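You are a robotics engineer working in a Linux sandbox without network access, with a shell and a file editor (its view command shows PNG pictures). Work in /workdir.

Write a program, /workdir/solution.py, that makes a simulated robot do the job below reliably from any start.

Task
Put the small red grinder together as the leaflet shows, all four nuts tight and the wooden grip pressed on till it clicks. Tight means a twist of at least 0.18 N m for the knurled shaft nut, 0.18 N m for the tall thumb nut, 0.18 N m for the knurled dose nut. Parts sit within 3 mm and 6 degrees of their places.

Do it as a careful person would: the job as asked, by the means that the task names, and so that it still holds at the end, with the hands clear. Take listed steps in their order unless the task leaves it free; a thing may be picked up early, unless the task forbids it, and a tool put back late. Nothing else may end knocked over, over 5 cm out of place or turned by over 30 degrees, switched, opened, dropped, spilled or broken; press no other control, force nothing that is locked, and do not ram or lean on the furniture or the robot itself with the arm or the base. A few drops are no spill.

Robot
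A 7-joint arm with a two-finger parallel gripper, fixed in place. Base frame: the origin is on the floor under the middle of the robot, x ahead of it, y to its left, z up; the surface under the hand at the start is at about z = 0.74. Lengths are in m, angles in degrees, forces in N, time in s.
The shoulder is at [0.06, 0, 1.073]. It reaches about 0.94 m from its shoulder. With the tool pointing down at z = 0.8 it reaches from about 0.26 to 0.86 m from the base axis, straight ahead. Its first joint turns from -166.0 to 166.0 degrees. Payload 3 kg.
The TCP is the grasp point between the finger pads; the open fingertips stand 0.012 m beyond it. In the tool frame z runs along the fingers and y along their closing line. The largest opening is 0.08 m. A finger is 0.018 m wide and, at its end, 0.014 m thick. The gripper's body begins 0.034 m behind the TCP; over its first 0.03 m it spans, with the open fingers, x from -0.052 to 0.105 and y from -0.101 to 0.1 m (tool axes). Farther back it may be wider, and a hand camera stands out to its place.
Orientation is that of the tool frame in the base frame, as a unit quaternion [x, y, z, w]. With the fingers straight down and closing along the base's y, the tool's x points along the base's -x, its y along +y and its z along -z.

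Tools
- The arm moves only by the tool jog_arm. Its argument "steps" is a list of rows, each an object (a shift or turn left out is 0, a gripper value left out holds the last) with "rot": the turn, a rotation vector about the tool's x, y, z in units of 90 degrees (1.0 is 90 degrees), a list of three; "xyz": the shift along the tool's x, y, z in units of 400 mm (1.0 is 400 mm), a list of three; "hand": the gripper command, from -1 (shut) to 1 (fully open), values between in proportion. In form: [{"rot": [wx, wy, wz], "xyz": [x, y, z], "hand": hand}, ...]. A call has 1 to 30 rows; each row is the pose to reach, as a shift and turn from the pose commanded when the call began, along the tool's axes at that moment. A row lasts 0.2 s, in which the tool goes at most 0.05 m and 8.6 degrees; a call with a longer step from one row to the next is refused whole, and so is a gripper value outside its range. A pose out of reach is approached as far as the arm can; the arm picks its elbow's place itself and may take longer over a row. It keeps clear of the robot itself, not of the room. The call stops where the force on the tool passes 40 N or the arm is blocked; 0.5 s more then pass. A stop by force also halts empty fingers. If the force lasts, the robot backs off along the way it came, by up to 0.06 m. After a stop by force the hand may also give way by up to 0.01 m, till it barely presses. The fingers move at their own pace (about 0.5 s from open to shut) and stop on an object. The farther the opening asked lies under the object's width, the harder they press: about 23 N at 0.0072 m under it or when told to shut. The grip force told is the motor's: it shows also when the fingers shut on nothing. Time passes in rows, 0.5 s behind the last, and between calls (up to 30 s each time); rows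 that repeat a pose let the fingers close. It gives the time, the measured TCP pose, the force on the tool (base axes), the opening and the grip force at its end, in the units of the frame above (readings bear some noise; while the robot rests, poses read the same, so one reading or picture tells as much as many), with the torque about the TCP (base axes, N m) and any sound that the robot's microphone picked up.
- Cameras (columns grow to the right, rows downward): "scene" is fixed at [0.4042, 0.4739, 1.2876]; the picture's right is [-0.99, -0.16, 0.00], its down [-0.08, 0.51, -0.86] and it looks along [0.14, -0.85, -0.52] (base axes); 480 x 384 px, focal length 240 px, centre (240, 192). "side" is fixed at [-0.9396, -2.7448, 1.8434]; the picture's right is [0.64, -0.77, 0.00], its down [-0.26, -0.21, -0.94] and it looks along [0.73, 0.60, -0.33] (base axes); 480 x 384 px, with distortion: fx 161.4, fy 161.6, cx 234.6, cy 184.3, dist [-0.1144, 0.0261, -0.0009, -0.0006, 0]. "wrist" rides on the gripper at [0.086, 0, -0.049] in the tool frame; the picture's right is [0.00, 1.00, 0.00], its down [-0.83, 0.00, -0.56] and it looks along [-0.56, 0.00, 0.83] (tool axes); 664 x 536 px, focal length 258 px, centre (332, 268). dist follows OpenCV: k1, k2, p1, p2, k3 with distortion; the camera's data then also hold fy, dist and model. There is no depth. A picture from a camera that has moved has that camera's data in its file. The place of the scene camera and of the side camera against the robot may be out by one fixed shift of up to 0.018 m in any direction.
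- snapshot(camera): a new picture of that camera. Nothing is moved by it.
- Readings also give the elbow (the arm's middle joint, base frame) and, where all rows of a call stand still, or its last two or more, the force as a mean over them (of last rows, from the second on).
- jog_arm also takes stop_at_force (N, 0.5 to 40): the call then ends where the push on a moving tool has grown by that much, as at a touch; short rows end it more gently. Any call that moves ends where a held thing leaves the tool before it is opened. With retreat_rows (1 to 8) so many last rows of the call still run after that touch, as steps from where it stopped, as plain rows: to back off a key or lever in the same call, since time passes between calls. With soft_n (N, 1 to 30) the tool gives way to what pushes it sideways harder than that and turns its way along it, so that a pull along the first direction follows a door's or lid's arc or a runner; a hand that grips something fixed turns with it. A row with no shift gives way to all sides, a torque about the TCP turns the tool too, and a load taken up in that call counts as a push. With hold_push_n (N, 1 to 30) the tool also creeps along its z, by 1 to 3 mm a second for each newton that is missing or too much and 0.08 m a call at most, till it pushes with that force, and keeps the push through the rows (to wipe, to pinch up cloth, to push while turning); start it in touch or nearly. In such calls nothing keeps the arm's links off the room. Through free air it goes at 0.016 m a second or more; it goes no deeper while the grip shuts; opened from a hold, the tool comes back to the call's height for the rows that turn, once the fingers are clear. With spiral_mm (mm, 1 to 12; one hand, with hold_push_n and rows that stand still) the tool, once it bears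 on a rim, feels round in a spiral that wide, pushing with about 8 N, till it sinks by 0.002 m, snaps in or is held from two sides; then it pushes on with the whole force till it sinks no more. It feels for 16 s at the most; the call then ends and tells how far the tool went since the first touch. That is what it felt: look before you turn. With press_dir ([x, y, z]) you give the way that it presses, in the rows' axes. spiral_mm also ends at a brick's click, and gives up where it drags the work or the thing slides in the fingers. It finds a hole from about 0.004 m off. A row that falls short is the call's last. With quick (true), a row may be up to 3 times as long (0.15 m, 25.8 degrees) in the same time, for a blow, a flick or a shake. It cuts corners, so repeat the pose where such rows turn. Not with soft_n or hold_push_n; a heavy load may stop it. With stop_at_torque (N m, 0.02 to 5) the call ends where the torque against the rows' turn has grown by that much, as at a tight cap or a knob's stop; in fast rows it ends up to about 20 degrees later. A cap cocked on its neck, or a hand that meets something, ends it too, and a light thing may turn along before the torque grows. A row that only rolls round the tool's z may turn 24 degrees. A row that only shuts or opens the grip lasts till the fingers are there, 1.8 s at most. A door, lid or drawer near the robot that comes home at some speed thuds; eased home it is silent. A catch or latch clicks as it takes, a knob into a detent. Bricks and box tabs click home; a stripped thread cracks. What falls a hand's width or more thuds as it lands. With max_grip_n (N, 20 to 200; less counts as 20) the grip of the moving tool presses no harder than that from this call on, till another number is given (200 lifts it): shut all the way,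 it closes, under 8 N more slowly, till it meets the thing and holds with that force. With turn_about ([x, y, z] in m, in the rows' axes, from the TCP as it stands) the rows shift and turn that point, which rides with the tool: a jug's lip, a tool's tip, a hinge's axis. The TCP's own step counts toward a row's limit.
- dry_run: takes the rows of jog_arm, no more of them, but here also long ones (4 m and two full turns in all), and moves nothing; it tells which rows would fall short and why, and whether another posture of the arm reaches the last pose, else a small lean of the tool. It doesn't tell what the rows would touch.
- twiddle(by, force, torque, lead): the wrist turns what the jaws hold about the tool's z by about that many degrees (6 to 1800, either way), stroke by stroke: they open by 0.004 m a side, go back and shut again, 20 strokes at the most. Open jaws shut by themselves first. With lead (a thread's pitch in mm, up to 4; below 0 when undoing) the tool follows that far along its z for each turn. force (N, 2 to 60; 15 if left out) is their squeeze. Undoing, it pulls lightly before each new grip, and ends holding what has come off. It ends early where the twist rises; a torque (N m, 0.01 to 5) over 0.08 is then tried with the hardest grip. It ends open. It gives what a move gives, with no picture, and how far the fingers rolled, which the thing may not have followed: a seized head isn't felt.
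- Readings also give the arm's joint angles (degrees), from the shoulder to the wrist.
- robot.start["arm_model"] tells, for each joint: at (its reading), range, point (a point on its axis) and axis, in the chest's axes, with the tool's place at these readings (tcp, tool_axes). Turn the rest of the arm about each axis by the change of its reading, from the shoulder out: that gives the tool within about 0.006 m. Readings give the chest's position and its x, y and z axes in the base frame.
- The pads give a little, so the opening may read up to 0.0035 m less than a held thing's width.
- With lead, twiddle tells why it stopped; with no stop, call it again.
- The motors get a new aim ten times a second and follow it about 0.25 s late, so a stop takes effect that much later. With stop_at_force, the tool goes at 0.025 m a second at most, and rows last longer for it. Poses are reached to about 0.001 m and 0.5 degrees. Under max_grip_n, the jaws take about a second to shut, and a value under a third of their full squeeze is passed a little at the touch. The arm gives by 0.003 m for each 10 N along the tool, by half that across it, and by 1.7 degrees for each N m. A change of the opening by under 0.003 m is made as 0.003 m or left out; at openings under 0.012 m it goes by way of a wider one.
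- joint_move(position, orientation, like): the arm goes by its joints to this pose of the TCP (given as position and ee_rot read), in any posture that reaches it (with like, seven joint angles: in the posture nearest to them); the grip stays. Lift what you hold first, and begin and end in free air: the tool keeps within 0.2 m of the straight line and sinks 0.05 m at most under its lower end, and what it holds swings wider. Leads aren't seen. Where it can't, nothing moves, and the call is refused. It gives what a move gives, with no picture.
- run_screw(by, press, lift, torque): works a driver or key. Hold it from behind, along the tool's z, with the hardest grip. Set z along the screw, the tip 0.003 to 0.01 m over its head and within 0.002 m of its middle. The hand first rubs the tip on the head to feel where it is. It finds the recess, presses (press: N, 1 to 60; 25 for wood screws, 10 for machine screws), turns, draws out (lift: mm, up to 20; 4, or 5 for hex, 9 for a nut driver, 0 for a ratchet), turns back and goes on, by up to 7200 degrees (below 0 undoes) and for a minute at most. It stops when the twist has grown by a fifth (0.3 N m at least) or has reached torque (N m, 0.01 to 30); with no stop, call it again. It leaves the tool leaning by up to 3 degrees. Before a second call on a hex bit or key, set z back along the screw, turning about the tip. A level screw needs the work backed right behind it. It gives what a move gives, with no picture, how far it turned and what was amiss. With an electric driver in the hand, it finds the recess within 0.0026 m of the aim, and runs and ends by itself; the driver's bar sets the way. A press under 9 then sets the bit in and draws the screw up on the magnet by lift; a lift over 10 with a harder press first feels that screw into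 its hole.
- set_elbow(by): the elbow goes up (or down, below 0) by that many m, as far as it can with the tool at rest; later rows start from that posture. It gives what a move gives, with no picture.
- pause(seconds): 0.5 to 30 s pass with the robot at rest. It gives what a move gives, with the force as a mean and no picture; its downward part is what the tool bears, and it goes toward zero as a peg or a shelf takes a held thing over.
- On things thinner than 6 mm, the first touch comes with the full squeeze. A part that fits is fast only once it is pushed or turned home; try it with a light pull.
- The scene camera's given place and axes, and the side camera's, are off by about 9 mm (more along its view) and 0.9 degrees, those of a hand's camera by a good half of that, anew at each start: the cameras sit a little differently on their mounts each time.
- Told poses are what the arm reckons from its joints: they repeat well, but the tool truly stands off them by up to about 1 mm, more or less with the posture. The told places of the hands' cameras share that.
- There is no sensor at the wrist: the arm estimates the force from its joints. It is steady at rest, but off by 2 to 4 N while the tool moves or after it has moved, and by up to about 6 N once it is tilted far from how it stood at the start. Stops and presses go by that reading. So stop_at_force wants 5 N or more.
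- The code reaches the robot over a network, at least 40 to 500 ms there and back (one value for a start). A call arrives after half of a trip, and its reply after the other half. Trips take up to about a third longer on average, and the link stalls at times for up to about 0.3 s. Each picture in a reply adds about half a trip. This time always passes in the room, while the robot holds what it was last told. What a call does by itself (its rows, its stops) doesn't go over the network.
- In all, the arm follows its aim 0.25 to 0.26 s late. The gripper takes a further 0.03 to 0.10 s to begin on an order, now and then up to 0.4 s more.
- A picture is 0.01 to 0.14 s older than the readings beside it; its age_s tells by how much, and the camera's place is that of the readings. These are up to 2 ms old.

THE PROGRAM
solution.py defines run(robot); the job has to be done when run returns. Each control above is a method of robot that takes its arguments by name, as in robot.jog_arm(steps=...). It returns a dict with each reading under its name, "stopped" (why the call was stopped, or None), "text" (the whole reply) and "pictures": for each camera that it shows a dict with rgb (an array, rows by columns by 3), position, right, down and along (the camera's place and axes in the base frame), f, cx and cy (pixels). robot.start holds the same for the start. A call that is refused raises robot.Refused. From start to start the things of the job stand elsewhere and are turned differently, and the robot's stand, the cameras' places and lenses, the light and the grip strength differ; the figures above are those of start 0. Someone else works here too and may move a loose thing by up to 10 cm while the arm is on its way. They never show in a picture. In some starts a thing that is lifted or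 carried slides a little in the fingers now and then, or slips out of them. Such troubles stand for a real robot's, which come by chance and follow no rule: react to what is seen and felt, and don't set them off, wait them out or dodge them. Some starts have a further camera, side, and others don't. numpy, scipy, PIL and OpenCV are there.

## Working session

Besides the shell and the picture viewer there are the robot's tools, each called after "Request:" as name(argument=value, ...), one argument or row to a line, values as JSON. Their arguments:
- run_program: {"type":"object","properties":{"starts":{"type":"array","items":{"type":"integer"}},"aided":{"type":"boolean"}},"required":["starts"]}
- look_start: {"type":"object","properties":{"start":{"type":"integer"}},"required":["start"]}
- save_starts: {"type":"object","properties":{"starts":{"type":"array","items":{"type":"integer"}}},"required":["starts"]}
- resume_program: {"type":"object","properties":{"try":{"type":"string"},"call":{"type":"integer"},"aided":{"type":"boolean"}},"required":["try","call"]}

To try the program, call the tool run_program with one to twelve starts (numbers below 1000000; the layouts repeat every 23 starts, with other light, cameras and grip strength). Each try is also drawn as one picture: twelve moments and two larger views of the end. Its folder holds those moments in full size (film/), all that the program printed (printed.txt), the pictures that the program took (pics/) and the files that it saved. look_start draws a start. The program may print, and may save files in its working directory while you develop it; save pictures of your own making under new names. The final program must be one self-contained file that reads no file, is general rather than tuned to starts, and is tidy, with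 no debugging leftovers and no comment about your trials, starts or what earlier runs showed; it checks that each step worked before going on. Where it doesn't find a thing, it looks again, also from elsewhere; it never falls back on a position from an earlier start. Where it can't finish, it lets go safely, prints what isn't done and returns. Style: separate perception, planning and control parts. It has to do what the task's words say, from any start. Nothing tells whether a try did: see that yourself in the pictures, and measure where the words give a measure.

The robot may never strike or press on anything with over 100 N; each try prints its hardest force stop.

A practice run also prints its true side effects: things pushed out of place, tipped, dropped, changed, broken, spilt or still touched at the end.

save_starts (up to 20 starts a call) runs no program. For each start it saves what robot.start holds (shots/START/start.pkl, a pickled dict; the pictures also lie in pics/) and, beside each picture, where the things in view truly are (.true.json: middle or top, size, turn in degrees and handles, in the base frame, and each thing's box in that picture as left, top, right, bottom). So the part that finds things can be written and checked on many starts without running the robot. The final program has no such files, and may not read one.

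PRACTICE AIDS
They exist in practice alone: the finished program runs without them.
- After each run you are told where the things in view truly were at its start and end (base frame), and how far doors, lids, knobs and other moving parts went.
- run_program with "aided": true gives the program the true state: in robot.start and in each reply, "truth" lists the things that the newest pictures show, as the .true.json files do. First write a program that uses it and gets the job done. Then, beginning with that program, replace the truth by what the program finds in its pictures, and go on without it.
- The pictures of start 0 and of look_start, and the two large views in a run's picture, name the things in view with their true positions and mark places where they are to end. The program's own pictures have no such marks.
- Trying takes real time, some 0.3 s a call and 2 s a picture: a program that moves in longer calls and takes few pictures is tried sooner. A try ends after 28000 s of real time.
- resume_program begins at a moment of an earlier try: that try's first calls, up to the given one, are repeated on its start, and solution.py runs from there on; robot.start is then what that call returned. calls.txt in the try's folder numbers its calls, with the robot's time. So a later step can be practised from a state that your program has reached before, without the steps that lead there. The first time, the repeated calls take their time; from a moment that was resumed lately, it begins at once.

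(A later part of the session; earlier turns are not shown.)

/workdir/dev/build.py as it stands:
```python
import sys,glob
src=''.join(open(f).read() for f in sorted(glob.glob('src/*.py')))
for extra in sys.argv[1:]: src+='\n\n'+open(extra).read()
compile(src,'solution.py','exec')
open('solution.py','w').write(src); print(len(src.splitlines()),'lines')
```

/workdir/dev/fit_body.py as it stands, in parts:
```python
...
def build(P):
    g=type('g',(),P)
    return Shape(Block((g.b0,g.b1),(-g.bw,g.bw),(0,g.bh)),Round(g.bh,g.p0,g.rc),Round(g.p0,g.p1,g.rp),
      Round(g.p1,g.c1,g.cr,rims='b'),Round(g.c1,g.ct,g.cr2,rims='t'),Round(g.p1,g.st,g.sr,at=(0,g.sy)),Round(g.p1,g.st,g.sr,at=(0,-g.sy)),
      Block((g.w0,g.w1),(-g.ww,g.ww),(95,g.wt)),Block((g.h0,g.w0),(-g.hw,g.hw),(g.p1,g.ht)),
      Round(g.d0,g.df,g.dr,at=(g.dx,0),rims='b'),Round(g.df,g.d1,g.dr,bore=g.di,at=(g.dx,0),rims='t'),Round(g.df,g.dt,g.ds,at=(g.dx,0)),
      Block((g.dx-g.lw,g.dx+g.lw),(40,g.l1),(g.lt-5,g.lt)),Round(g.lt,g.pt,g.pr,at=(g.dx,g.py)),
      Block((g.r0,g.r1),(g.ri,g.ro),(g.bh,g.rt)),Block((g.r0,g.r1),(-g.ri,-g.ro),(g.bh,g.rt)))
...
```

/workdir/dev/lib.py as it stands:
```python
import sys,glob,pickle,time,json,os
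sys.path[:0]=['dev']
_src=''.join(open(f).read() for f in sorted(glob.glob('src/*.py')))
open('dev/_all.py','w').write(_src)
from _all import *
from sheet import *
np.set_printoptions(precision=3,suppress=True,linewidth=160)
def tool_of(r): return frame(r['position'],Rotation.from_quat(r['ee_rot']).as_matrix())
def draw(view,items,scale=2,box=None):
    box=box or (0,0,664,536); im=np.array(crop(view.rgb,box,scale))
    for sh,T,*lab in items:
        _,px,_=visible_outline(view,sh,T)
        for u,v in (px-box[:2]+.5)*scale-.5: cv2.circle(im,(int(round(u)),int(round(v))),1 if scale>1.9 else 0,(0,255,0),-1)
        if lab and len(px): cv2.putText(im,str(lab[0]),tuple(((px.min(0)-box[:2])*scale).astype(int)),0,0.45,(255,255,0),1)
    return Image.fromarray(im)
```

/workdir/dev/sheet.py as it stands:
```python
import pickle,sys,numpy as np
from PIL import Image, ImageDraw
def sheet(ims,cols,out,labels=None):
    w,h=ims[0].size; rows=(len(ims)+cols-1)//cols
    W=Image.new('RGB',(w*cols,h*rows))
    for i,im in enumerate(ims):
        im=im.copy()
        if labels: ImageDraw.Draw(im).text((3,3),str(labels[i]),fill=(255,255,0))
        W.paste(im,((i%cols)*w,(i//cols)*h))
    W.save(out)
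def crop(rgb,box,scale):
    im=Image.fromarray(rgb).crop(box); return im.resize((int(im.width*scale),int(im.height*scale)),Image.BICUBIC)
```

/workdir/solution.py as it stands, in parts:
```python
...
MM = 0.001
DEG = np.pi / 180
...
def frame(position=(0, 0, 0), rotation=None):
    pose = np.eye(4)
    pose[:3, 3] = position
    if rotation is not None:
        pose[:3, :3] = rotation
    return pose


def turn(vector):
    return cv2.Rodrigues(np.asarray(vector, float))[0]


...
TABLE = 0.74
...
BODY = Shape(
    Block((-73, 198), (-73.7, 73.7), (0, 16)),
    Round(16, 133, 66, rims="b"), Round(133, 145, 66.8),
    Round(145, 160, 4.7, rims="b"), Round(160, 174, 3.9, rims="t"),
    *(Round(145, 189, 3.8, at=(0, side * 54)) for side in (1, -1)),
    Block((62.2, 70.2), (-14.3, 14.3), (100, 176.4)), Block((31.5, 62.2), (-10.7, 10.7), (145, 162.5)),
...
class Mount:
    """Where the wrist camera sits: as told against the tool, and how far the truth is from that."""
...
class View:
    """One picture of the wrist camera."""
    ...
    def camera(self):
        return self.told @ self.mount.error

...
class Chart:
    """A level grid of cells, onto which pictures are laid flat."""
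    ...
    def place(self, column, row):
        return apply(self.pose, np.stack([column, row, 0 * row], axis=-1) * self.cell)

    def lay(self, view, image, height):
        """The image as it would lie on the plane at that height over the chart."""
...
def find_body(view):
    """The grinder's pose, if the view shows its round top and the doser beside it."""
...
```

Request:
run_program(
  starts=[0,1,2,3,4,5,6,7,8,9,10,11],
  aided=true,
)

```text
start 0: the program ran to its end; ended at 52 s after 45 calls; force stops 0; side effects: none; picture: runs/007_start0/film.png
truly, at the start (base frame, m): burr carrier middle [0.608, -0.125, 0.747], turned 149.0 degrees; burr ring middle [0.589, 0.141, 0.744], turned 45.0 degrees; coil spring middle [0.673, 0.119, 0.747], turned -70.0 degrees; burr housing middle [0.786, 0.099, 0.765], turned -153.0 degrees; amber hopper middle [0.663, -0.304, 0.789], turned -133.0 degrees; finger guard middle [0.83, -0.152, 0.778], turned -142.0 degrees; large hopper lid middle [0.498, -0.509, 0.755], turned 138.0 degrees; doser star middle [0.447, -0.035, 0.75], turned 35.0 degrees; dose plate middle [0.332, -0.395, 0.747], turned -131.0 degrees; doser sweeper middle [0.143, -0.379, 0.746], turned -155.0 degrees; doser glass middle [0.322, -0.661, 0.779], turned 105.0 degrees; small doser lid middle [0.058, -0.482, 0.755], turned -107.0 degrees; grounds tray middle [0.258, -0.302, 0.748], turned -132.0 degrees; knurled shaft nut middle [0.788, -0.249, 0.747], turned 52.0 degrees; tall thumb nut middle [0.562, -0.184, 0.752], turned 13.0 degrees; tall thumb nut middle [0.63, 0.191, 0.751], turned -114.0 degrees
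truly, at the end (base frame, m): burr carrier middle [0.608, -0.125, 0.747], turned 149.0 degrees; burr ring middle [0.589, 0.141, 0.744], turned 45.0 degrees; coil spring middle [0.636, -0.221, 0.747], turned 136.0 degrees; coil spring middle [0.673, 0.119, 0.747], turned -70.0 degrees; burr housing middle [0.786, 0.099, 0.765], turned -153.0 degrees; amber hopper middle [0.663, -0.304, 0.789], turned -133.0 degrees; finger guard middle [0.83, -0.152, 0.778], turned -142.0 degrees; large hopper lid middle [0.498, -0.509, 0.755], turned 138.0 degrees; doser star middle [0.447, -0.035, 0.75], turned 35.0 degrees; dose plate middle [0.332, -0.395, 0.747], turned -131.0 degrees; doser sweeper middle [0.143, -0.379, 0.746], turned -155.0 degrees; doser glass middle [0.322, -0.661, 0.779], turned 105.0 degrees; small doser lid middle [0.058, -0.482, 0.755], turned -107.0 degrees; grounds tray middle [0.258, -0.302, 0.748], turned -132.0 degrees; knurled shaft nut middle [0.788, -0.249, 0.747], turned 52.0 degrees; tall thumb nut middle [0.562, -0.184, 0.752], turned 13.0 degrees
0.5826877398237231 [ 0.527 -0.29   0.738] 134.52305192345557
no -110
no 60
body [ 526.441 -286.546  740.   ] 134.83604127480714 mount [ 1.221  0.401 -1.701] [-0.023  0.319 -0.071]

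start 1: the program ran to its end; ended at 61 s after 45 calls; force stops 0; side effects: none; picture: runs/007_start1/film.png
truly, at the start (base frame, m): burr carrier middle [0.497, 0.696, 0.747], turned -40.0 degrees; burr ring middle [0.309, 0.453, 0.744], turned 27.0 degrees; coil spring middle [0.09, 0.69, 0.751], turned 19.0 degrees; coil spring middle [0.227, 0.422, 0.761], turned -146.0 degrees; burr housing middle [0.229, 0.678, 0.765], turned -153.0 degrees; amber hopper middle [0.39, 0.555, 0.789], turned 46.0 degrees; finger guard middle [0.211, 0.818, 0.778], turned 54.0 degrees; large hopper lid middle [0.67, 0.396, 0.755], turned -46.0 degrees; doser star middle [0.54, 0.068, 0.75], turned 124.0 degrees; dose plate middle [0.564, 0.608, 0.747], turned 1.0 degrees; doser sweeper middle [0.596, 0.252, 0.746], turned -161.0 degrees; doser glass middle [0.742, 0.297, 0.779], turned -37.0 degrees; small doser lid middle [0.681, 0.1, 0.755], turned -134.0 degrees; grounds tray middle [0.487, 0.183, 0.748], turned 137.0 degrees; knurled shaft nut middle [0.01, 0.626, 0.747], turned -139.0 degrees; tall thumb nut middle [0.107, 0.467, 0.753], turned 23.0 degrees
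truly, at the end (base frame, m): burr carrier middle [0.497, 0.696, 0.747], turned -40.0 degrees; burr ring middle [0.309, 0.453, 0.744], turned 27.0 degrees; coil spring middle [0.09, 0.69, 0.751], turned 19.0 degrees; burr housing middle [0.229, 0.678, 0.765], turned -153.0 degrees; amber hopper middle [0.39, 0.555, 0.789], turned 46.0 degrees; finger guard middle [0.211, 0.818, 0.778], turned 54.0 degrees; large hopper lid middle [0.67, 0.396, 0.755], turned -46.0 degrees; doser star middle [0.54, 0.068, 0.75], turned 124.0 degrees; dose plate middle [0.564, 0.608, 0.747], turned 1.0 degrees; doser sweeper middle [0.596, 0.252, 0.746], turned -161.0 degrees; doser glass middle [0.742, 0.297, 0.779], turned -37.0 degrees; small doser lid middle [0.681, 0.1, 0.755], turned -134.0 degrees; grounds tray middle [0.487, 0.183, 0.748], turned 137.0 degrees; knurled shaft nut middle [0.01, 0.626, 0.747], turned -139.0 degrees; tall thumb nut middle [0.107, 0.467, 0.753], turned 23.0 degrees; tall thumb nut middle [0.243, 0.463, 0.753], turned 147.0 degrees
0.5305312923028227 [0.507 0.45  0.73 ] -136.24326489202136
no -110
no 60
body [498.864 456.118 740.   ] -135.24715754370905 mount [  2.426  -2.368 -12.835] [-0.147  0.194 -0.557]

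start 2: the program ran to its end; ended at 54 s after 45 calls; force stops 0; side effects: none; picture: runs/007_start2/film.png
truly, at the start (base frame, m): burr carrier middle [0.465, 0.543, 0.747], turned -65.0 degrees; burr ring middle [0.179, 0.741, 0.744], turned 167.0 degrees; coil spring middle [0.11, 0.554, 0.751], turned -53.0 degrees; coil spring middle [0.04, 0.564, 0.751], turned 145.0 degrees; burr housing middle [0.067, 0.78, 0.765], turned 52.0 degrees; amber hopper middle [0.333, 0.612, 0.789], turned -111.0 degrees; finger guard middle [0.211, 0.531, 0.778], turned 122.0 degrees; large hopper lid middle [0.551, 0.385, 0.755], turned 54.0 degrees; doser star middle [0.413, 0.323, 0.75], turned -8.0 degrees; dose plate middle [0.503, 0.221, 0.747], turned 162.0 degrees; doser sweeper middle [0.562, 0.177, 0.746], turned 44.0 degrees; doser glass middle [0.638, 0.258, 0.779], turned -113.0 degrees; small doser lid middle [0.629, 0.051, 0.755], turned 68.0 degrees; grounds tray middle [0.345, 0.152, 0.748], turned -127.0 degrees; knurled shaft nut middle [0.16, 0.586, 0.747], turned 160.0 degrees; tall thumb nut middle [0.283, 0.707, 0.753], turned -1.0 degrees
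truly, at the end (base frame, m): burr carrier middle [0.465, 0.543, 0.747], turned -65.0 degrees; burr ring middle [0.179, 0.741, 0.744], turned 167.0 degrees; coil spring middle [0.11, 0.554, 0.751], turned -53.0 degrees; coil spring middle [0.04, 0.564, 0.751], turned 145.0 degrees; burr housing middle [0.067, 0.78, 0.765], turned 52.0 degrees; amber hopper middle [0.333, 0.612, 0.789], turned -111.0 degrees; finger guard middle [0.211, 0.531, 0.778], turned 122.0 degrees; large hopper lid middle [0.551, 0.385, 0.755], turned 54.0 degrees; doser star middle [0.413, 0.323, 0.75], turned -8.0 degrees; dose plate middle [0.503, 0.221, 0.747], turned 162.0 degrees; doser sweeper middle [0.562, 0.177, 0.746], turned 44.0 degrees; doser glass middle [0.638, 0.258, 0.779], turned -113.0 degrees; small doser lid middle [0.629, 0.051, 0.755], turned 68.0 degrees; grounds tray middle [0.345, 0.152, 0.748], turned -127.0 degrees; knurled shaft nut middle [0.16, 0.586, 0.747], turned 160.0 degrees; tall thumb nut middle [0.283, 0.707, 0.753], turned -1.0 degrees
0.5758814547966001 [0.358 0.453 0.738] -135.10093161266758
no -110
no 60
body [357.324 455.563 740.   ] -135.18017916995464 mount [ 0.717  2.106 -1.123] [0.194 0.179 0.211]

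start 3: the program ran to its end; ended at 55 s after 45 calls; force stops 0; side effects: none; picture: runs/007_start3/film.png
truly, at the start (base frame, m): burr carrier middle [0.624, 0.549, 0.747], turned -81.0 degrees; burr ring middle [0.695, 0.317, 0.744], turned 70.0 degrees; coil spring middle [0.707, 0.609, 0.751], turned 88.0 degrees; burr housing middle [0.555, 0.423, 0.765], turned -178.0 degrees; amber hopper middle [0.531, 0.312, 0.789], turned 179.0 degrees; finger guard middle [0.76, 0.477, 0.778], turned -52.0 degrees; large hopper lid middle [0.676, -0.038, 0.755], turned -61.0 degrees; doser star middle [0.772, 0.168, 0.75], turned 106.0 degrees; dose plate middle [0.528, -0.126, 0.747], turned 129.0 degrees; doser sweeper middle [0.525, -0.275, 0.746], turned 86.0 degrees; doser glass middle [0.668, -0.271, 0.779], turned -115.0 degrees; small doser lid middle [0.418, -0.292, 0.755], turned -139.0 degrees; grounds tray middle [0.475, 0.014, 0.748], turned 115.0 degrees; knurled shaft nut middle [0.45, 0.626, 0.747], turned 10.0 degrees; tall thumb nut middle [0.44, 0.584, 0.751], turned -81.0 degrees; tall thumb nut middle [0.705, 0.391, 0.753], turned 107.0 degrees
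truly, at the end (base frame, m): burr carrier middle [0.624, 0.549, 0.747], turned -81.0 degrees; burr ring middle [0.695, 0.317, 0.744], turned 70.0 degrees; coil spring middle [0.707, 0.609, 0.751], turned 88.0 degrees; coil spring middle [0.37, 0.487, 0.751], turned 145.0 degrees; burr housing middle [0.555, 0.423, 0.765], turned -178.0 degrees; amber hopper middle [0.531, 0.312, 0.789], turned 179.0 degrees; finger guard middle [0.76, 0.477, 0.778], turned -52.0 degrees; grounds tray middle [0.475, 0.014, 0.748], turned 115.0 degrees; knurled shaft nut middle [0.45, 0.626, 0.747], turned 10.0 degrees; tall thumb nut middle [0.44, 0.584, 0.751], turned -81.0 degrees; tall thumb nut middle [0.705, 0.391, 0.753], turned 107.0 degrees; wooden lever grip middle [0.54, 0.614, 0.751], turned -111.0 degrees
0.6282316192184128 [0.622 0.174 0.741] 179.85098911796118
no -110
no 60
body [624.822 169.691 740.   ] -179.96713493678922 mount [-4.503  1.244  3.566] [-0.     0.151  0.04 ]

start 4: the program ran to its end; ended at 58 s after 48 calls; force stops 0; side effects: none; picture: runs/007_start4/film.png
truly, at the start (base frame, m): burr carrier middle [0.294, 0.534, 0.747], turned -133.0 degrees; burr ring middle [-0.055, 0.674, 0.744], turned -1.0 degrees; burr housing middle [0.181, 0.605, 0.765], turned -117.0 degrees; amber hopper middle [0.494, 0.578, 0.789], turned 104.0 degrees; finger guard middle [0.4, 0.686, 0.778], turned -53.0 degrees; large hopper lid middle [0.568, 0.347, 0.755], turned 36.0 degrees; doser star middle [0.477, 0.279, 0.75], turned -45.0 degrees; dose plate middle [0.619, 0.226, 0.747], turned -61.0 degrees; doser sweeper middle [0.523, 0.164, 0.746], turned 65.0 degrees; doser glass middle [0.726, 0.175, 0.779], turned 136.0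 degrees; small doser lid middle [0.675, -0.001, 0.755], turned 33.0 degrees; grounds tray middle [0.41, 0.194, 0.748], turned -47.0 degrees; knurled shaft nut middle [0.302, 0.74, 0.747], turned 37.0 degrees; tall thumb nut middle [0.015, 0.62, 0.753], turned 174.0 degrees; tall thumb nut middle [0.181, 0.382, 0.753], turned 96.0 degrees; knurled dose nut middle [0.608, 0.119, 0.749], turned -120.0 degrees
truly, at the end (base frame, m): burr carrier middle [0.294, 0.534, 0.747], turned -133.0 degrees; burr ring middle [-0.055, 0.674, 0.744], turned -1.0 degrees; coil spring middle [0.165, 0.703, 0.751], turned 121.0 degrees; coil spring middle [0.221, 0.734, 0.751], turned 178.0 degrees; burr housing middle [0.181, 0.605, 0.765], turned -117.0 degrees; amber hopper middle [0.494, 0.578, 0.789], turned 104.0 degrees; finger guard middle [0.4, 0.686, 0.778], turned -53.0 degrees; large hopper lid middle [0.568, 0.347, 0.755], turned 36.0 degrees; doser star middle [0.477, 0.279, 0.75], turned -45.0 degrees; dose plate middle [0.619, 0.226, 0.747], turned -61.0 degrees; doser sweeper middle [0.523, 0.164, 0.746], turned 65.0 degrees; doser glass middle [0.726, 0.175, 0.779], turned 136.0 degrees; small doser lid middle [0.675, -0.001, 0.755], turned 33.0 degrees; grounds tray middle [0.41, 0.194, 0.748], turned -47.0 degrees; knurled shaft nut middle [0.302, 0.74, 0.747], turned 37.0 degrees; tall thumb nut middle [0.015, 0.62, 0.753], turned 174.0 degrees
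search 0 0.5550453273644324
0.5550453273644324 [0.432 0.458 0.734] -135.73074621063245
no -110
no 60
body [428.988 455.182 740.   ] -135.27959985984018 mount [-3.061  3.515 -4.396] [ 0.195  0.245 -0.275]

start 5: the program ran to its end; ended at 59 s after 51 calls; force stops 0; side effects: none; picture: runs/007_start5/film.png
truly, at the start (base frame, m): burr carrier middle [0.208, 0.34, 0.747], turned -10.0 degrees; burr ring middle [0.52, 0.561, 0.744], turned 136.0 degrees; coil spring middle [0.088, 0.813, 0.751], turned 177.0 degrees; burr housing middle [0.157, 0.7, 0.765], turned 94.0 degrees; amber hopper middle [0.349, 0.554, 0.79], turned 141.0 degrees; finger guard middle [0.381, 0.74, 0.778], turned -5.0 degrees; large hopper lid middle [0.592, 0.374, 0.755], turned 152.0 degrees; doser star middle [0.502, 0.255, 0.75], turned -62.0 degrees; dose plate middle [0.566, 0.18, 0.747], turned -56.0 degrees; doser sweeper middle [0.825, 0.221, 0.746], turned -70.0 degrees; doser glass middle [0.725, 0.277, 0.779], turned 148.0 degrees; small doser lid middle [0.691, 0.022, 0.755], turned -140.0 degrees; grounds tray middle [0.435, 0.15, 0.748], turned -45.0 degrees; knurled shaft nut middle [-0.053, 0.694, 0.747], turned 3.0 degrees; tall thumb nut middle [0.047, 0.655, 0.753], turned 40.0 degrees; tall thumb nut middle [0.212, 0.51, 0.753], turned 134.0 degrees
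truly, at the end (base frame, m): burr carrier middle [0.208, 0.34, 0.747], turned -10.0 degrees; burr ring middle [0.52, 0.561, 0.744], turned 136.0 degrees; coil spring middle [0.088, 0.813, 0.751], turned 177.0 degrees; burr housing middle [0.157, 0.7, 0.765], turned 94.0 degrees; amber hopper middle [0.349, 0.554, 0.79], turned 141.0 degrees; finger guard middle [0.381, 0.74, 0.778], turned -5.0 degrees; large hopper lid middle [0.592, 0.374, 0.755], turned 152.0 degrees; doser star middle [0.502, 0.255, 0.75], turned -62.0 degrees; dose plate middle [0.566, 0.18, 0.747], turned -56.0 degrees; doser sweeper middle [0.825, 0.221, 0.746], turned -70.0 degrees; doser glass middle [0.725, 0.277, 0.779], turned 148.0 degrees; small doser lid middle [0.691, 0.022, 0.755], turned -140.0 degrees; grounds tray middle [0.435, 0.15, 0.748], turned -45.0 degrees; knurled shaft nut middle [-0.053, 0.694, 0.747], turned 3.0 degrees; tall thumb nut middle [0.047, 0.655, 0.753], turned 40.0 degrees; tall thumb nut middle [0.212, 0.51, 0.753], turned 134.0 degrees
search 0 0.13037208561752436
search 45 0.6185849661883713
0.6185849661883713 [0.428 0.452 0.74 ] -135.1239380960633
no -110
no 60
body [428.446 455.574 740.   ] -135.47223157063016 mount [1.969 2.873 1.313] [0.108 0.046 0.326]

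start 6: the program ran to its end; ended at 48 s after 45 calls; force stops 0; side effects: none; picture: runs/007_start6/film.png
truly, at the start (base frame, m): burr carrier middle [0.482, 0.058, 0.747], turned 43.0 degrees; burr ring middle [0.519, 0.474, 0.744], turned -26.0 degrees; coil spring middle [0.575, 0.364, 0.751], turned -16.0 degrees; coil spring middle [0.711, 0.181, 0.751], turned -145.0 degrees; burr housing middle [0.778, 0.456, 0.765], turned -179.0 degrees; amber hopper middle [0.811, 0.161, 0.789], turned -2.0 degrees; finger guard middle [0.792, 0.321, 0.778], turned 42.0 degrees; large hopper lid middle [0.867, -0.014, 0.755], turned 104.0 degrees; doser star middle [0.672, -0.137, 0.75], turned -63.0 degrees; dose plate middle [0.471, -0.255, 0.747], turned -6.0 degrees; doser sweeper middle [0.778, -0.125, 0.746], turned -161.0 degrees; doser glass middle [0.765, -0.296, 0.779], turned 137.0 degrees; small doser lid middle [0.565, -0.308, 0.755], turned 6.0 degrees; grounds tray middle [0.532, -0.145, 0.748], turned -101.0 degrees; knurled shaft nut middle [0.689, 0.264, 0.747], turned 117.0 degrees; tall thumb nut middle [0.511, 0.443, 0.755], turned -45.0 degrees
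truly, at the end (base frame, m): burr carrier middle [0.482, 0.058, 0.747], turned 43.0 degrees; burr ring middle [0.519, 0.474, 0.744], turned -26.0 degrees; coil spring middle [0.575, 0.364, 0.751], turned -16.0 degrees; coil spring middle [0.711, 0.181, 0.751], turned -145.0 degrees; burr housing middle [0.778, 0.456, 0.765], turned -179.0 degrees; amber hopper middle [0.811, 0.161, 0.789], turned -2.0 degrees; finger guard middle [0.792, 0.321, 0.778], turned 42.0 degrees; large hopper lid middle [0.867, -0.014, 0.755], turned 104.0 degrees; doser star middle [0.672, -0.137, 0.75], turned -63.0 degrees; dose plate middle [0.471, -0.255, 0.747], turned -6.0 degrees; doser glass middle [0.765, -0.296, 0.779], turned 137.0 degrees; small doser lid middle [0.565, -0.308, 0.755], turned 6.0 degrees; grounds tray middle [0.532, -0.145, 0.748], turned -101.0 degrees; knurled shaft nut middle [0.689, 0.264, 0.747], turned 117.0 degrees; tall thumb nut middle [0.511, 0.443, 0.755], turned -45.0 degrees; tall thumb nut middle [0.552, 0.16, 0.753], turned -179.0 degrees
0.6175055707195155 [0.729 0.028 0.727] -179.62716722587672
no -110
no 60
body [724.978  19.572 740.   ] 179.9011579448155 mount [-3.385  2.921 -9.471] [-0.088 -0.545  0.188]

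start 7: the program ran to its end; ended at 70 s after 58 calls; force stops 0; side effects: none; picture: runs/007_start7/film.png
truly, at the start (base frame, m): burr carrier middle [0.571, 0.487, 0.747], turned 19.0 degrees; burr ring middle [0.792, 0.369, 0.744], turned 167.0 degrees; coil spring middle [0.353, 0.307, 0.751], turned 141.0 degrees; coil spring middle [0.479, 0.328, 0.751], turned 173.0 degrees; burr housing middle [0.487, 0.625, 0.765], turned 140.0 degrees; amber hopper middle [0.655, 0.32, 0.792], turned -90.0 degrees; finger guard middle [0.771, 0.181, 0.778], turned -88.0 degrees; large hopper lid middle [0.68, -0.032, 0.755], turned -27.0 degrees; doser star middle [0.537, -0.02, 0.75], turned -85.0 degrees; dose plate middle [0.611, -0.358, 0.747], turned -8.0 degrees; doser sweeper middle [0.563, -0.224, 0.746], turned -9.0 degrees; doser glass middle [0.699, -0.186, 0.779], turned 124.0 degrees; small doser lid middle [0.51, -0.397, 0.755], turned 4.0 degrees; grounds tray middle [0.424, -0.073, 0.748], turned -88.0 degrees; knurled shaft nut middle [0.803, 0.296, 0.747], turned -126.0 degrees; tall thumb nut middle [0.717, 0.415, 0.753], turned -61.0 degrees
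truly, at the end (base frame, m): burr carrier middle [0.571, 0.487, 0.747], turned 19.0 degrees; burr ring middle [0.792, 0.369, 0.744], turned 167.0 degrees; coil spring middle [0.479, 0.328, 0.751], turned 173.0 degrees; burr housing middle [0.487, 0.625, 0.765], turned 140.0 degrees; amber hopper middle [0.655, 0.32, 0.792], turned -90.0 degrees; finger guard middle [0.771, 0.181, 0.778], turned -88.0 degrees; dose plate middle [0.611, -0.358, 0.747], turned -8.0 degrees; doser sweeper middle [0.563, -0.224, 0.746], turned -9.0 degrees; doser glass middle [0.699, -0.186, 0.779], turned 124.0 degrees; small doser lid middle [0.51, -0.397, 0.755], turned 4.0 degrees; grounds tray middle [0.424, -0.073, 0.748], turned -88.0 degrees; knurled shaft nut middle [0.803, 0.296, 0.747], turned -126.0 degrees; tall thumb nut middle [0.717, 0.415, 0.753], turned -61.0 degrees; knurled dose nut middle [0.387, -0.255, 0.749], turned 41.0 degrees; wooden lever grip middle [0.629, 0.411, 0.751], turned -153.0 degrees
search 0 0.13722858150838704
search 45 0.11639157789016007
search -45 0.22643262029162975
search -90 0.3763067188726467
0.3763067188726467 [0.628 0.117 0.728] -176.54897274414216
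no -110
no 60
body [625.136 119.324 740.   ] 179.52045224446658 mount [-2.791 -0.31  -8.314] [-0.486  0.004 -0.294]

start 8: the program ran to its end; ended at 65 s after 51 calls; force stops 0; side effects: none; picture: runs/007_start8/film.png
truly, at the start (base frame, m): burr carrier middle [0.299, 0.773, 0.747], turned -10.0 degrees; burr ring middle [-0.074, 0.627, 0.744], turned -40.0 degrees; coil spring middle [0.304, 0.516, 0.751], turned -101.0 degrees; burr housing middle [0.199, 0.693, 0.765], turned 23.0 degrees; amber hopper middle [0.367, 0.605, 0.79], turned 34.0 degrees; finger guard middle [0.227, 0.496, 0.778], turned -117.0 degrees; large hopper lid middle [0.661, 0.29, 0.755], turned -147.0 degrees; doser star middle [0.546, 0.525, 0.75], turned -47.0 degrees; dose plate middle [0.629, -0.033, 0.747], turned -128.0 degrees; doser sweeper middle [0.598, 0.172, 0.746], turned -3.0 degrees; doser glass middle [0.705, 0.103, 0.779], turned 163.0 degrees; small doser lid middle [0.537, 0.066, 0.755], turned -65.0 degrees; grounds tray middle [0.414, 0.215, 0.748], turned -52.0 degrees; knurled shaft nut middle [0.156, 0.583, 0.747], turned 43.0 degrees; tall thumb nut middle [0.179, 0.362, 0.751], turned 27.0 degrees; tall thumb nut middle [0.082, 0.761, 0.753], turned -51.0 degrees
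truly, at the end (base frame, m): burr carrier middle [0.299, 0.773, 0.747], turned -10.0 degrees; burr ring middle [-0.074, 0.627, 0.744], turned -40.0 degrees; coil spring middle [0.304, 0.516, 0.751], turned -101.0 degrees; burr housing middle [0.199, 0.693, 0.765], turned 23.0 degrees; amber hopper middle [0.367, 0.605, 0.79], turned 34.0 degrees; finger guard middle [0.227, 0.496, 0.778], turned -117.0 degrees; large hopper lid middle [0.661, 0.29, 0.755], turned -147.0 degrees; doser star middle [0.546, 0.525, 0.75], turned -47.0 degrees; dose plate middle [0.629, -0.033, 0.747], turned -128.0 degrees; doser sweeper middle [0.598, 0.172, 0.746], turned -3.0 degrees; doser glass middle [0.705, 0.103, 0.779], turned 163.0 degrees; small doser lid middle [0.537, 0.066, 0.755], turned -65.0 degrees; grounds tray middle [0.414, 0.215, 0.748], turned -52.0 degrees; knurled shaft nut middle [0.156, 0.583, 0.747], turned 43.0 degrees; tall thumb nut middle [0.179, 0.362, 0.751], turned 27.0 degrees; tall thumb nut middle [0.082, 0.761, 0.753], turned -51.0 degrees
0.5903254641367313 [0.419 0.459 0.746] -134.86093741741365
body [427.709 456.374 740.   ] -134.9169837598158 mount [-0.433  1.917 10.618] [-0.346 -0.262 -0.174]

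start 9: the program ran to its end; ended at 62 s after 53 calls; force stops 0; side effects: none; picture: runs/007_start9/film.png
truly, at the start (base frame, m): burr carrier middle [0.257, 0.364, 0.747], turned 60.0 degrees; burr ring middle [0.417, 0.581, 0.744], turned 33.0 degrees; coil spring middle [0.536, 0.604, 0.751], turned -165.0 degrees; burr housing middle [0.436, 0.738, 0.765], turned -88.0 degrees; amber hopper middle [0.466, 0.399, 0.789], turned -61.0 degrees; finger guard middle [0.622, 0.688, 0.778], turned -61.0 degrees; large hopper lid middle [0.478, 0.08, 0.755], turned -1.0 degrees; doser star middle [0.639, 0.228, 0.75], turned 170.0 degrees; dose plate middle [0.388, -0.041, 0.747], turned 172.0 degrees; doser sweeper middle [0.545, 0.173, 0.746], turned -169.0 degrees; doser glass middle [0.528, -0.143, 0.779], turned 27.0 degrees; small doser lid middle [0.332, -0.2, 0.755], turned -142.0 degrees; grounds tray middle [0.3, 0.106, 0.748], turned -89.0 degrees; knurled shaft nut middle [0.279, 0.736, 0.747], turned 1.0 degrees; tall thumb nut middle [0.211, 0.197, 0.753], turned 178.0 degrees; tall thumb nut middle [0.217, 0.455, 0.753], turned 73.0 degrees
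truly, at the end (base frame, m): burr carrier middle [0.257, 0.364, 0.747], turned 60.0 degrees; burr ring middle [0.417, 0.581, 0.744], turned 33.0 degrees; coil spring middle [0.385, 0.644, 0.751], turned -159.0 degrees; coil spring middle [0.536, 0.604, 0.751], turned -165.0 degrees; burr housing middle [0.436, 0.738, 0.765], turned -88.0 degrees; amber hopper middle [0.466, 0.399, 0.789], turned -61.0 degrees; finger guard middle [0.622, 0.688, 0.778], turned -61.0 degrees; large hopper lid middle [0.478, 0.08, 0.755], turned -1.0 degrees; dose plate middle [0.388, -0.041, 0.747], turned 172.0 degrees; doser glass middle [0.528, -0.143, 0.779], turned 27.0 degrees; grounds tray middle [0.3, 0.106, 0.748], turned -89.0 degrees; knurled shaft nut middle [0.279, 0.736, 0.747], turned 1.0 degrees; tall thumb nut middle [0.211, 0.197, 0.753], turned 178.0 degrees; tall thumb nut middle [0.217, 0.455, 0.753], turned 73.0 degrees; knurled dose nut middle [0.458, -0.053, 0.749], turned 13.0 degrees; wooden lever grip middle [0.61, 0.484, 0.751], turned 101.0 degrees
0.6403876301514366 [0.479 0.268 0.745] 179.7373140715552
body [474.908 269.208 740.   ] 179.48295759355352 mount [ 1.891 -6.199  3.944] [0.074 0.026 0.354]

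start 10: the program ran to its end; ended at 56 s after 45 calls; force stops 0; side effects: none; picture: runs/007_start10/film.png
truly, at the start (base frame, m): burr carrier middle [0.581, 0.559, 0.747], turned 109.0 degrees; burr ring middle [0.35, 0.412, 0.744], turned 155.0 degrees; coil spring middle [0.45, 0.45, 0.751], turned 72.0 degrees; burr housing middle [0.363, 0.804, 0.765], turned -115.0 degrees; amber hopper middle [0.478, 0.659, 0.789], turned -160.0 degrees; finger guard middle [0.194, 0.596, 0.778], turned -113.0 degrees; large hopper lid middle [0.757, 0.287, 0.755], turned 8.0 degrees; doser star middle [0.353, 0.27, 0.75], turned 15.0 degrees; dose plate middle [0.672, 0.182, 0.747], turned 109.0 degrees; doser sweeper middle [0.779, 0.092, 0.746], turned 121.0 degrees; doser glass middle [0.86, 0.136, 0.779], turned -35.0 degrees; small doser lid middle [0.757, -0.065, 0.755], turned -125.0 degrees; grounds tray middle [0.522, 0.142, 0.748], turned 118.0 degrees; knurled shaft nut middle [0.407, 0.473, 0.747], turned 114.0 degrees; tall thumb nut middle [0.352, 0.534, 0.753], turned -1.0 degrees; tall thumb nut middle [0.295, 0.468, 0.753], turned -73.0 degrees
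truly, at the end (base frame, m): burr carrier middle [0.581, 0.559, 0.747], turned 109.0 degrees; burr ring middle [0.35, 0.412, 0.744], turned 155.0 degrees; coil spring middle [0.45, 0.45, 0.751], turned 72.0 degrees; coil spring middle [0.121, 0.557, 0.751], turned 94.0 degrees; burr housing middle [0.363, 0.804, 0.765], turned -115.0 degrees; amber hopper middle [0.478, 0.659, 0.789], turned -160.0 degrees; finger guard middle [0.194, 0.596, 0.778], turned -113.0 degrees; large hopper lid middle [0.757, 0.287, 0.755], turned 8.0 degrees; doser star middle [0.353, 0.27, 0.75], turned 15.0 degrees; dose plate middle [0.672, 0.182, 0.747], turned 109.0 degrees; doser sweeper middle [0.779, 0.092, 0.746], turned 121.0 degrees; doser glass middle [0.86, 0.136, 0.779], turned -35.0 degrees; small doser lid middle [0.757, -0.065, 0.755], turned -125.0 degrees; grounds tray middle [0.522, 0.142, 0.748], turned 118.0 degrees; knurled shaft nut middle [0.407, 0.473, 0.747], turned 114.0 degrees; tall thumb nut middle [0.352, 0.534, 0.753], turned -1.0 degrees
0.6163984919788978 [0.575 0.386 0.736] -134.83337013378153
no -110
no 60
body [569.587 385.306 740.   ] -135.36415767917595 mount [ 1.277  4.231 -7.679] [ 0.859 -0.263  0.136]

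start 11: the program ran to its end; ended at 48 s after 45 calls; force stops 0; side effects: none; picture: runs/007_start11/film.png
truly, at the start (base frame, m): burr carrier middle [0.188, 0.731, 0.747], turned 160.0 degrees; burr ring middle [0.109, 0.655, 0.744], turned 96.0 degrees; coil spring middle [0.204, 0.374, 0.751], turned 118.0 degrees; coil spring middle [0.205, 0.662, 0.751], turned 59.0 degrees; burr housing middle [0.026, 0.784, 0.765], turned 48.0 degrees; amber hopper middle [0.375, 0.665, 0.789], turned 134.0 degrees; finger guard middle [0.269, 0.802, 0.778], turned 93.0 degrees; large hopper lid middle [0.627, 0.387, 0.755], turned -26.0 degrees; doser star middle [0.288, 0.227, 0.75], turned -98.0 degrees; dose plate middle [0.577, 0.218, 0.747], turned 43.0 degrees; doser sweeper middle [0.57, 0.126, 0.746], turned -136.0 degrees; doser glass middle [0.77, 0.168, 0.779], turned 54.0 degrees; small doser lid middle [0.611, 0.043, 0.755], turned -109.0 degrees; grounds tray middle [0.447, 0.27, 0.748], turned -49.0 degrees; knurled shaft nut middle [-0.02, 0.537, 0.747], turned 17.0 degrees; tall thumb nut middle [0.252, 0.529, 0.753], turned -119.0 degrees
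truly, at the end (base frame, m): burr carrier middle [0.188, 0.731, 0.747], turned 160.0 degrees; burr ring middle [0.109, 0.655, 0.744], turned 96.0 degrees; coil spring middle [0.205, 0.662, 0.751], turned 59.0 degrees; burr housing middle [0.026, 0.784, 0.765], turned 48.0 degrees; amber hopper middle [0.375, 0.665, 0.789], turned 134.0 degrees; finger guard middle [0.269, 0.802, 0.778], turned 93.0 degrees; large hopper lid middle [0.627, 0.387, 0.755], turned -26.0 degrees; doser star middle [0.288, 0.227, 0.75], turned -98.0 degrees; dose plate middle [0.577, 0.218, 0.747], turned 43.0 degrees; doser sweeper middle [0.57, 0.126, 0.746], turned -136.0 degrees; doser glass middle [0.77, 0.168, 0.779], turned 54.0 degrees; small doser lid middle [0.611, 0.043, 0.755], turned -109.0 degrees; grounds tray middle [0.447, 0.27, 0.748], turned -49.0 degrees; knurled shaft nut middle [-0.02, 0.537, 0.747], turned 17.0 degrees; tall thumb nut middle [0.252, 0.529, 0.753], turned -119.0 degrees; tall thumb nut middle [0.204, 0.476, 0.753], turned -65.0 degrees
0.6191584680825485 [0.428 0.459 0.74 ] -135.21326957583645
no -110
no 60
body [427.79  456.256 740.   ] -134.98268373421365 mount [-5.427  2.792  0.858] [ 0.388  0.465 -0.138]
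```

```bash
cd /workdir
cat >> dev/lib.py <<'EOF'
def load(k,run='007'):
    d=pickle.load(open(f'runs/{run}_start{k}/shots.pkl','rb')); m=Mount(); vs=[]
    for p in d['shots']:
        v=View(p,tool_of(p['read']),p['read']['opening'],m); v.tag=p['tag']; v.truth=p.get('truth'); v.read=p['read']; vs.append(v)
    m.error=d['error']; return d,vs
EOF
cat > dev/t_ortho.py <<'EOF'
from lib import *
ims=[]
for k in map(int,sys.argv[1:]):
    d,vs=load(k); ch=Chart(d['body']@frame((0,0,0),turn(Z*90*DEG)),(-0.68,-0.34),(0.66,0.3),1.5*MM)
    best=np.zeros(ch.size[::-1]); out=np.zeros(ch.size[::-1]+(3,),np.uint8)
    r,c=np.mgrid[:ch.size[1],:ch.size[0]]; P=ch.place(c,r)
    for v in vs:
        if not v.tag.startswith('survey'): continue
        w=ch.lay(v,v.clear,0)/np.linalg.norm(P-v.camera[:3,3],axis=2)*(v.camera[2,3]-TABLE); m=w>best
        out[m]=ch.lay(v,v.rgb,0)[m]; best[m]=w[m]
    ims.append(Image.fromarray(out[::-1]))
sheet(ims,2,'v/a.png',sys.argv[1:])
EOF
python3 dev/t_ortho.py 0 1 2 3 4 5 6 7
cat > dev/t.py <<'EOF'
from lib import *
d,vs=load(7); vs[0].mount.error=np.eye(4); ims=[]
for v in vs[:4]:
    sc,T=find_body(v); ims.append(draw(v,[(BODY,T)],1))
sheet(ims,2,'v/b.png')
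EOF
python3 dev/t.py
```

```text
(no output)
```

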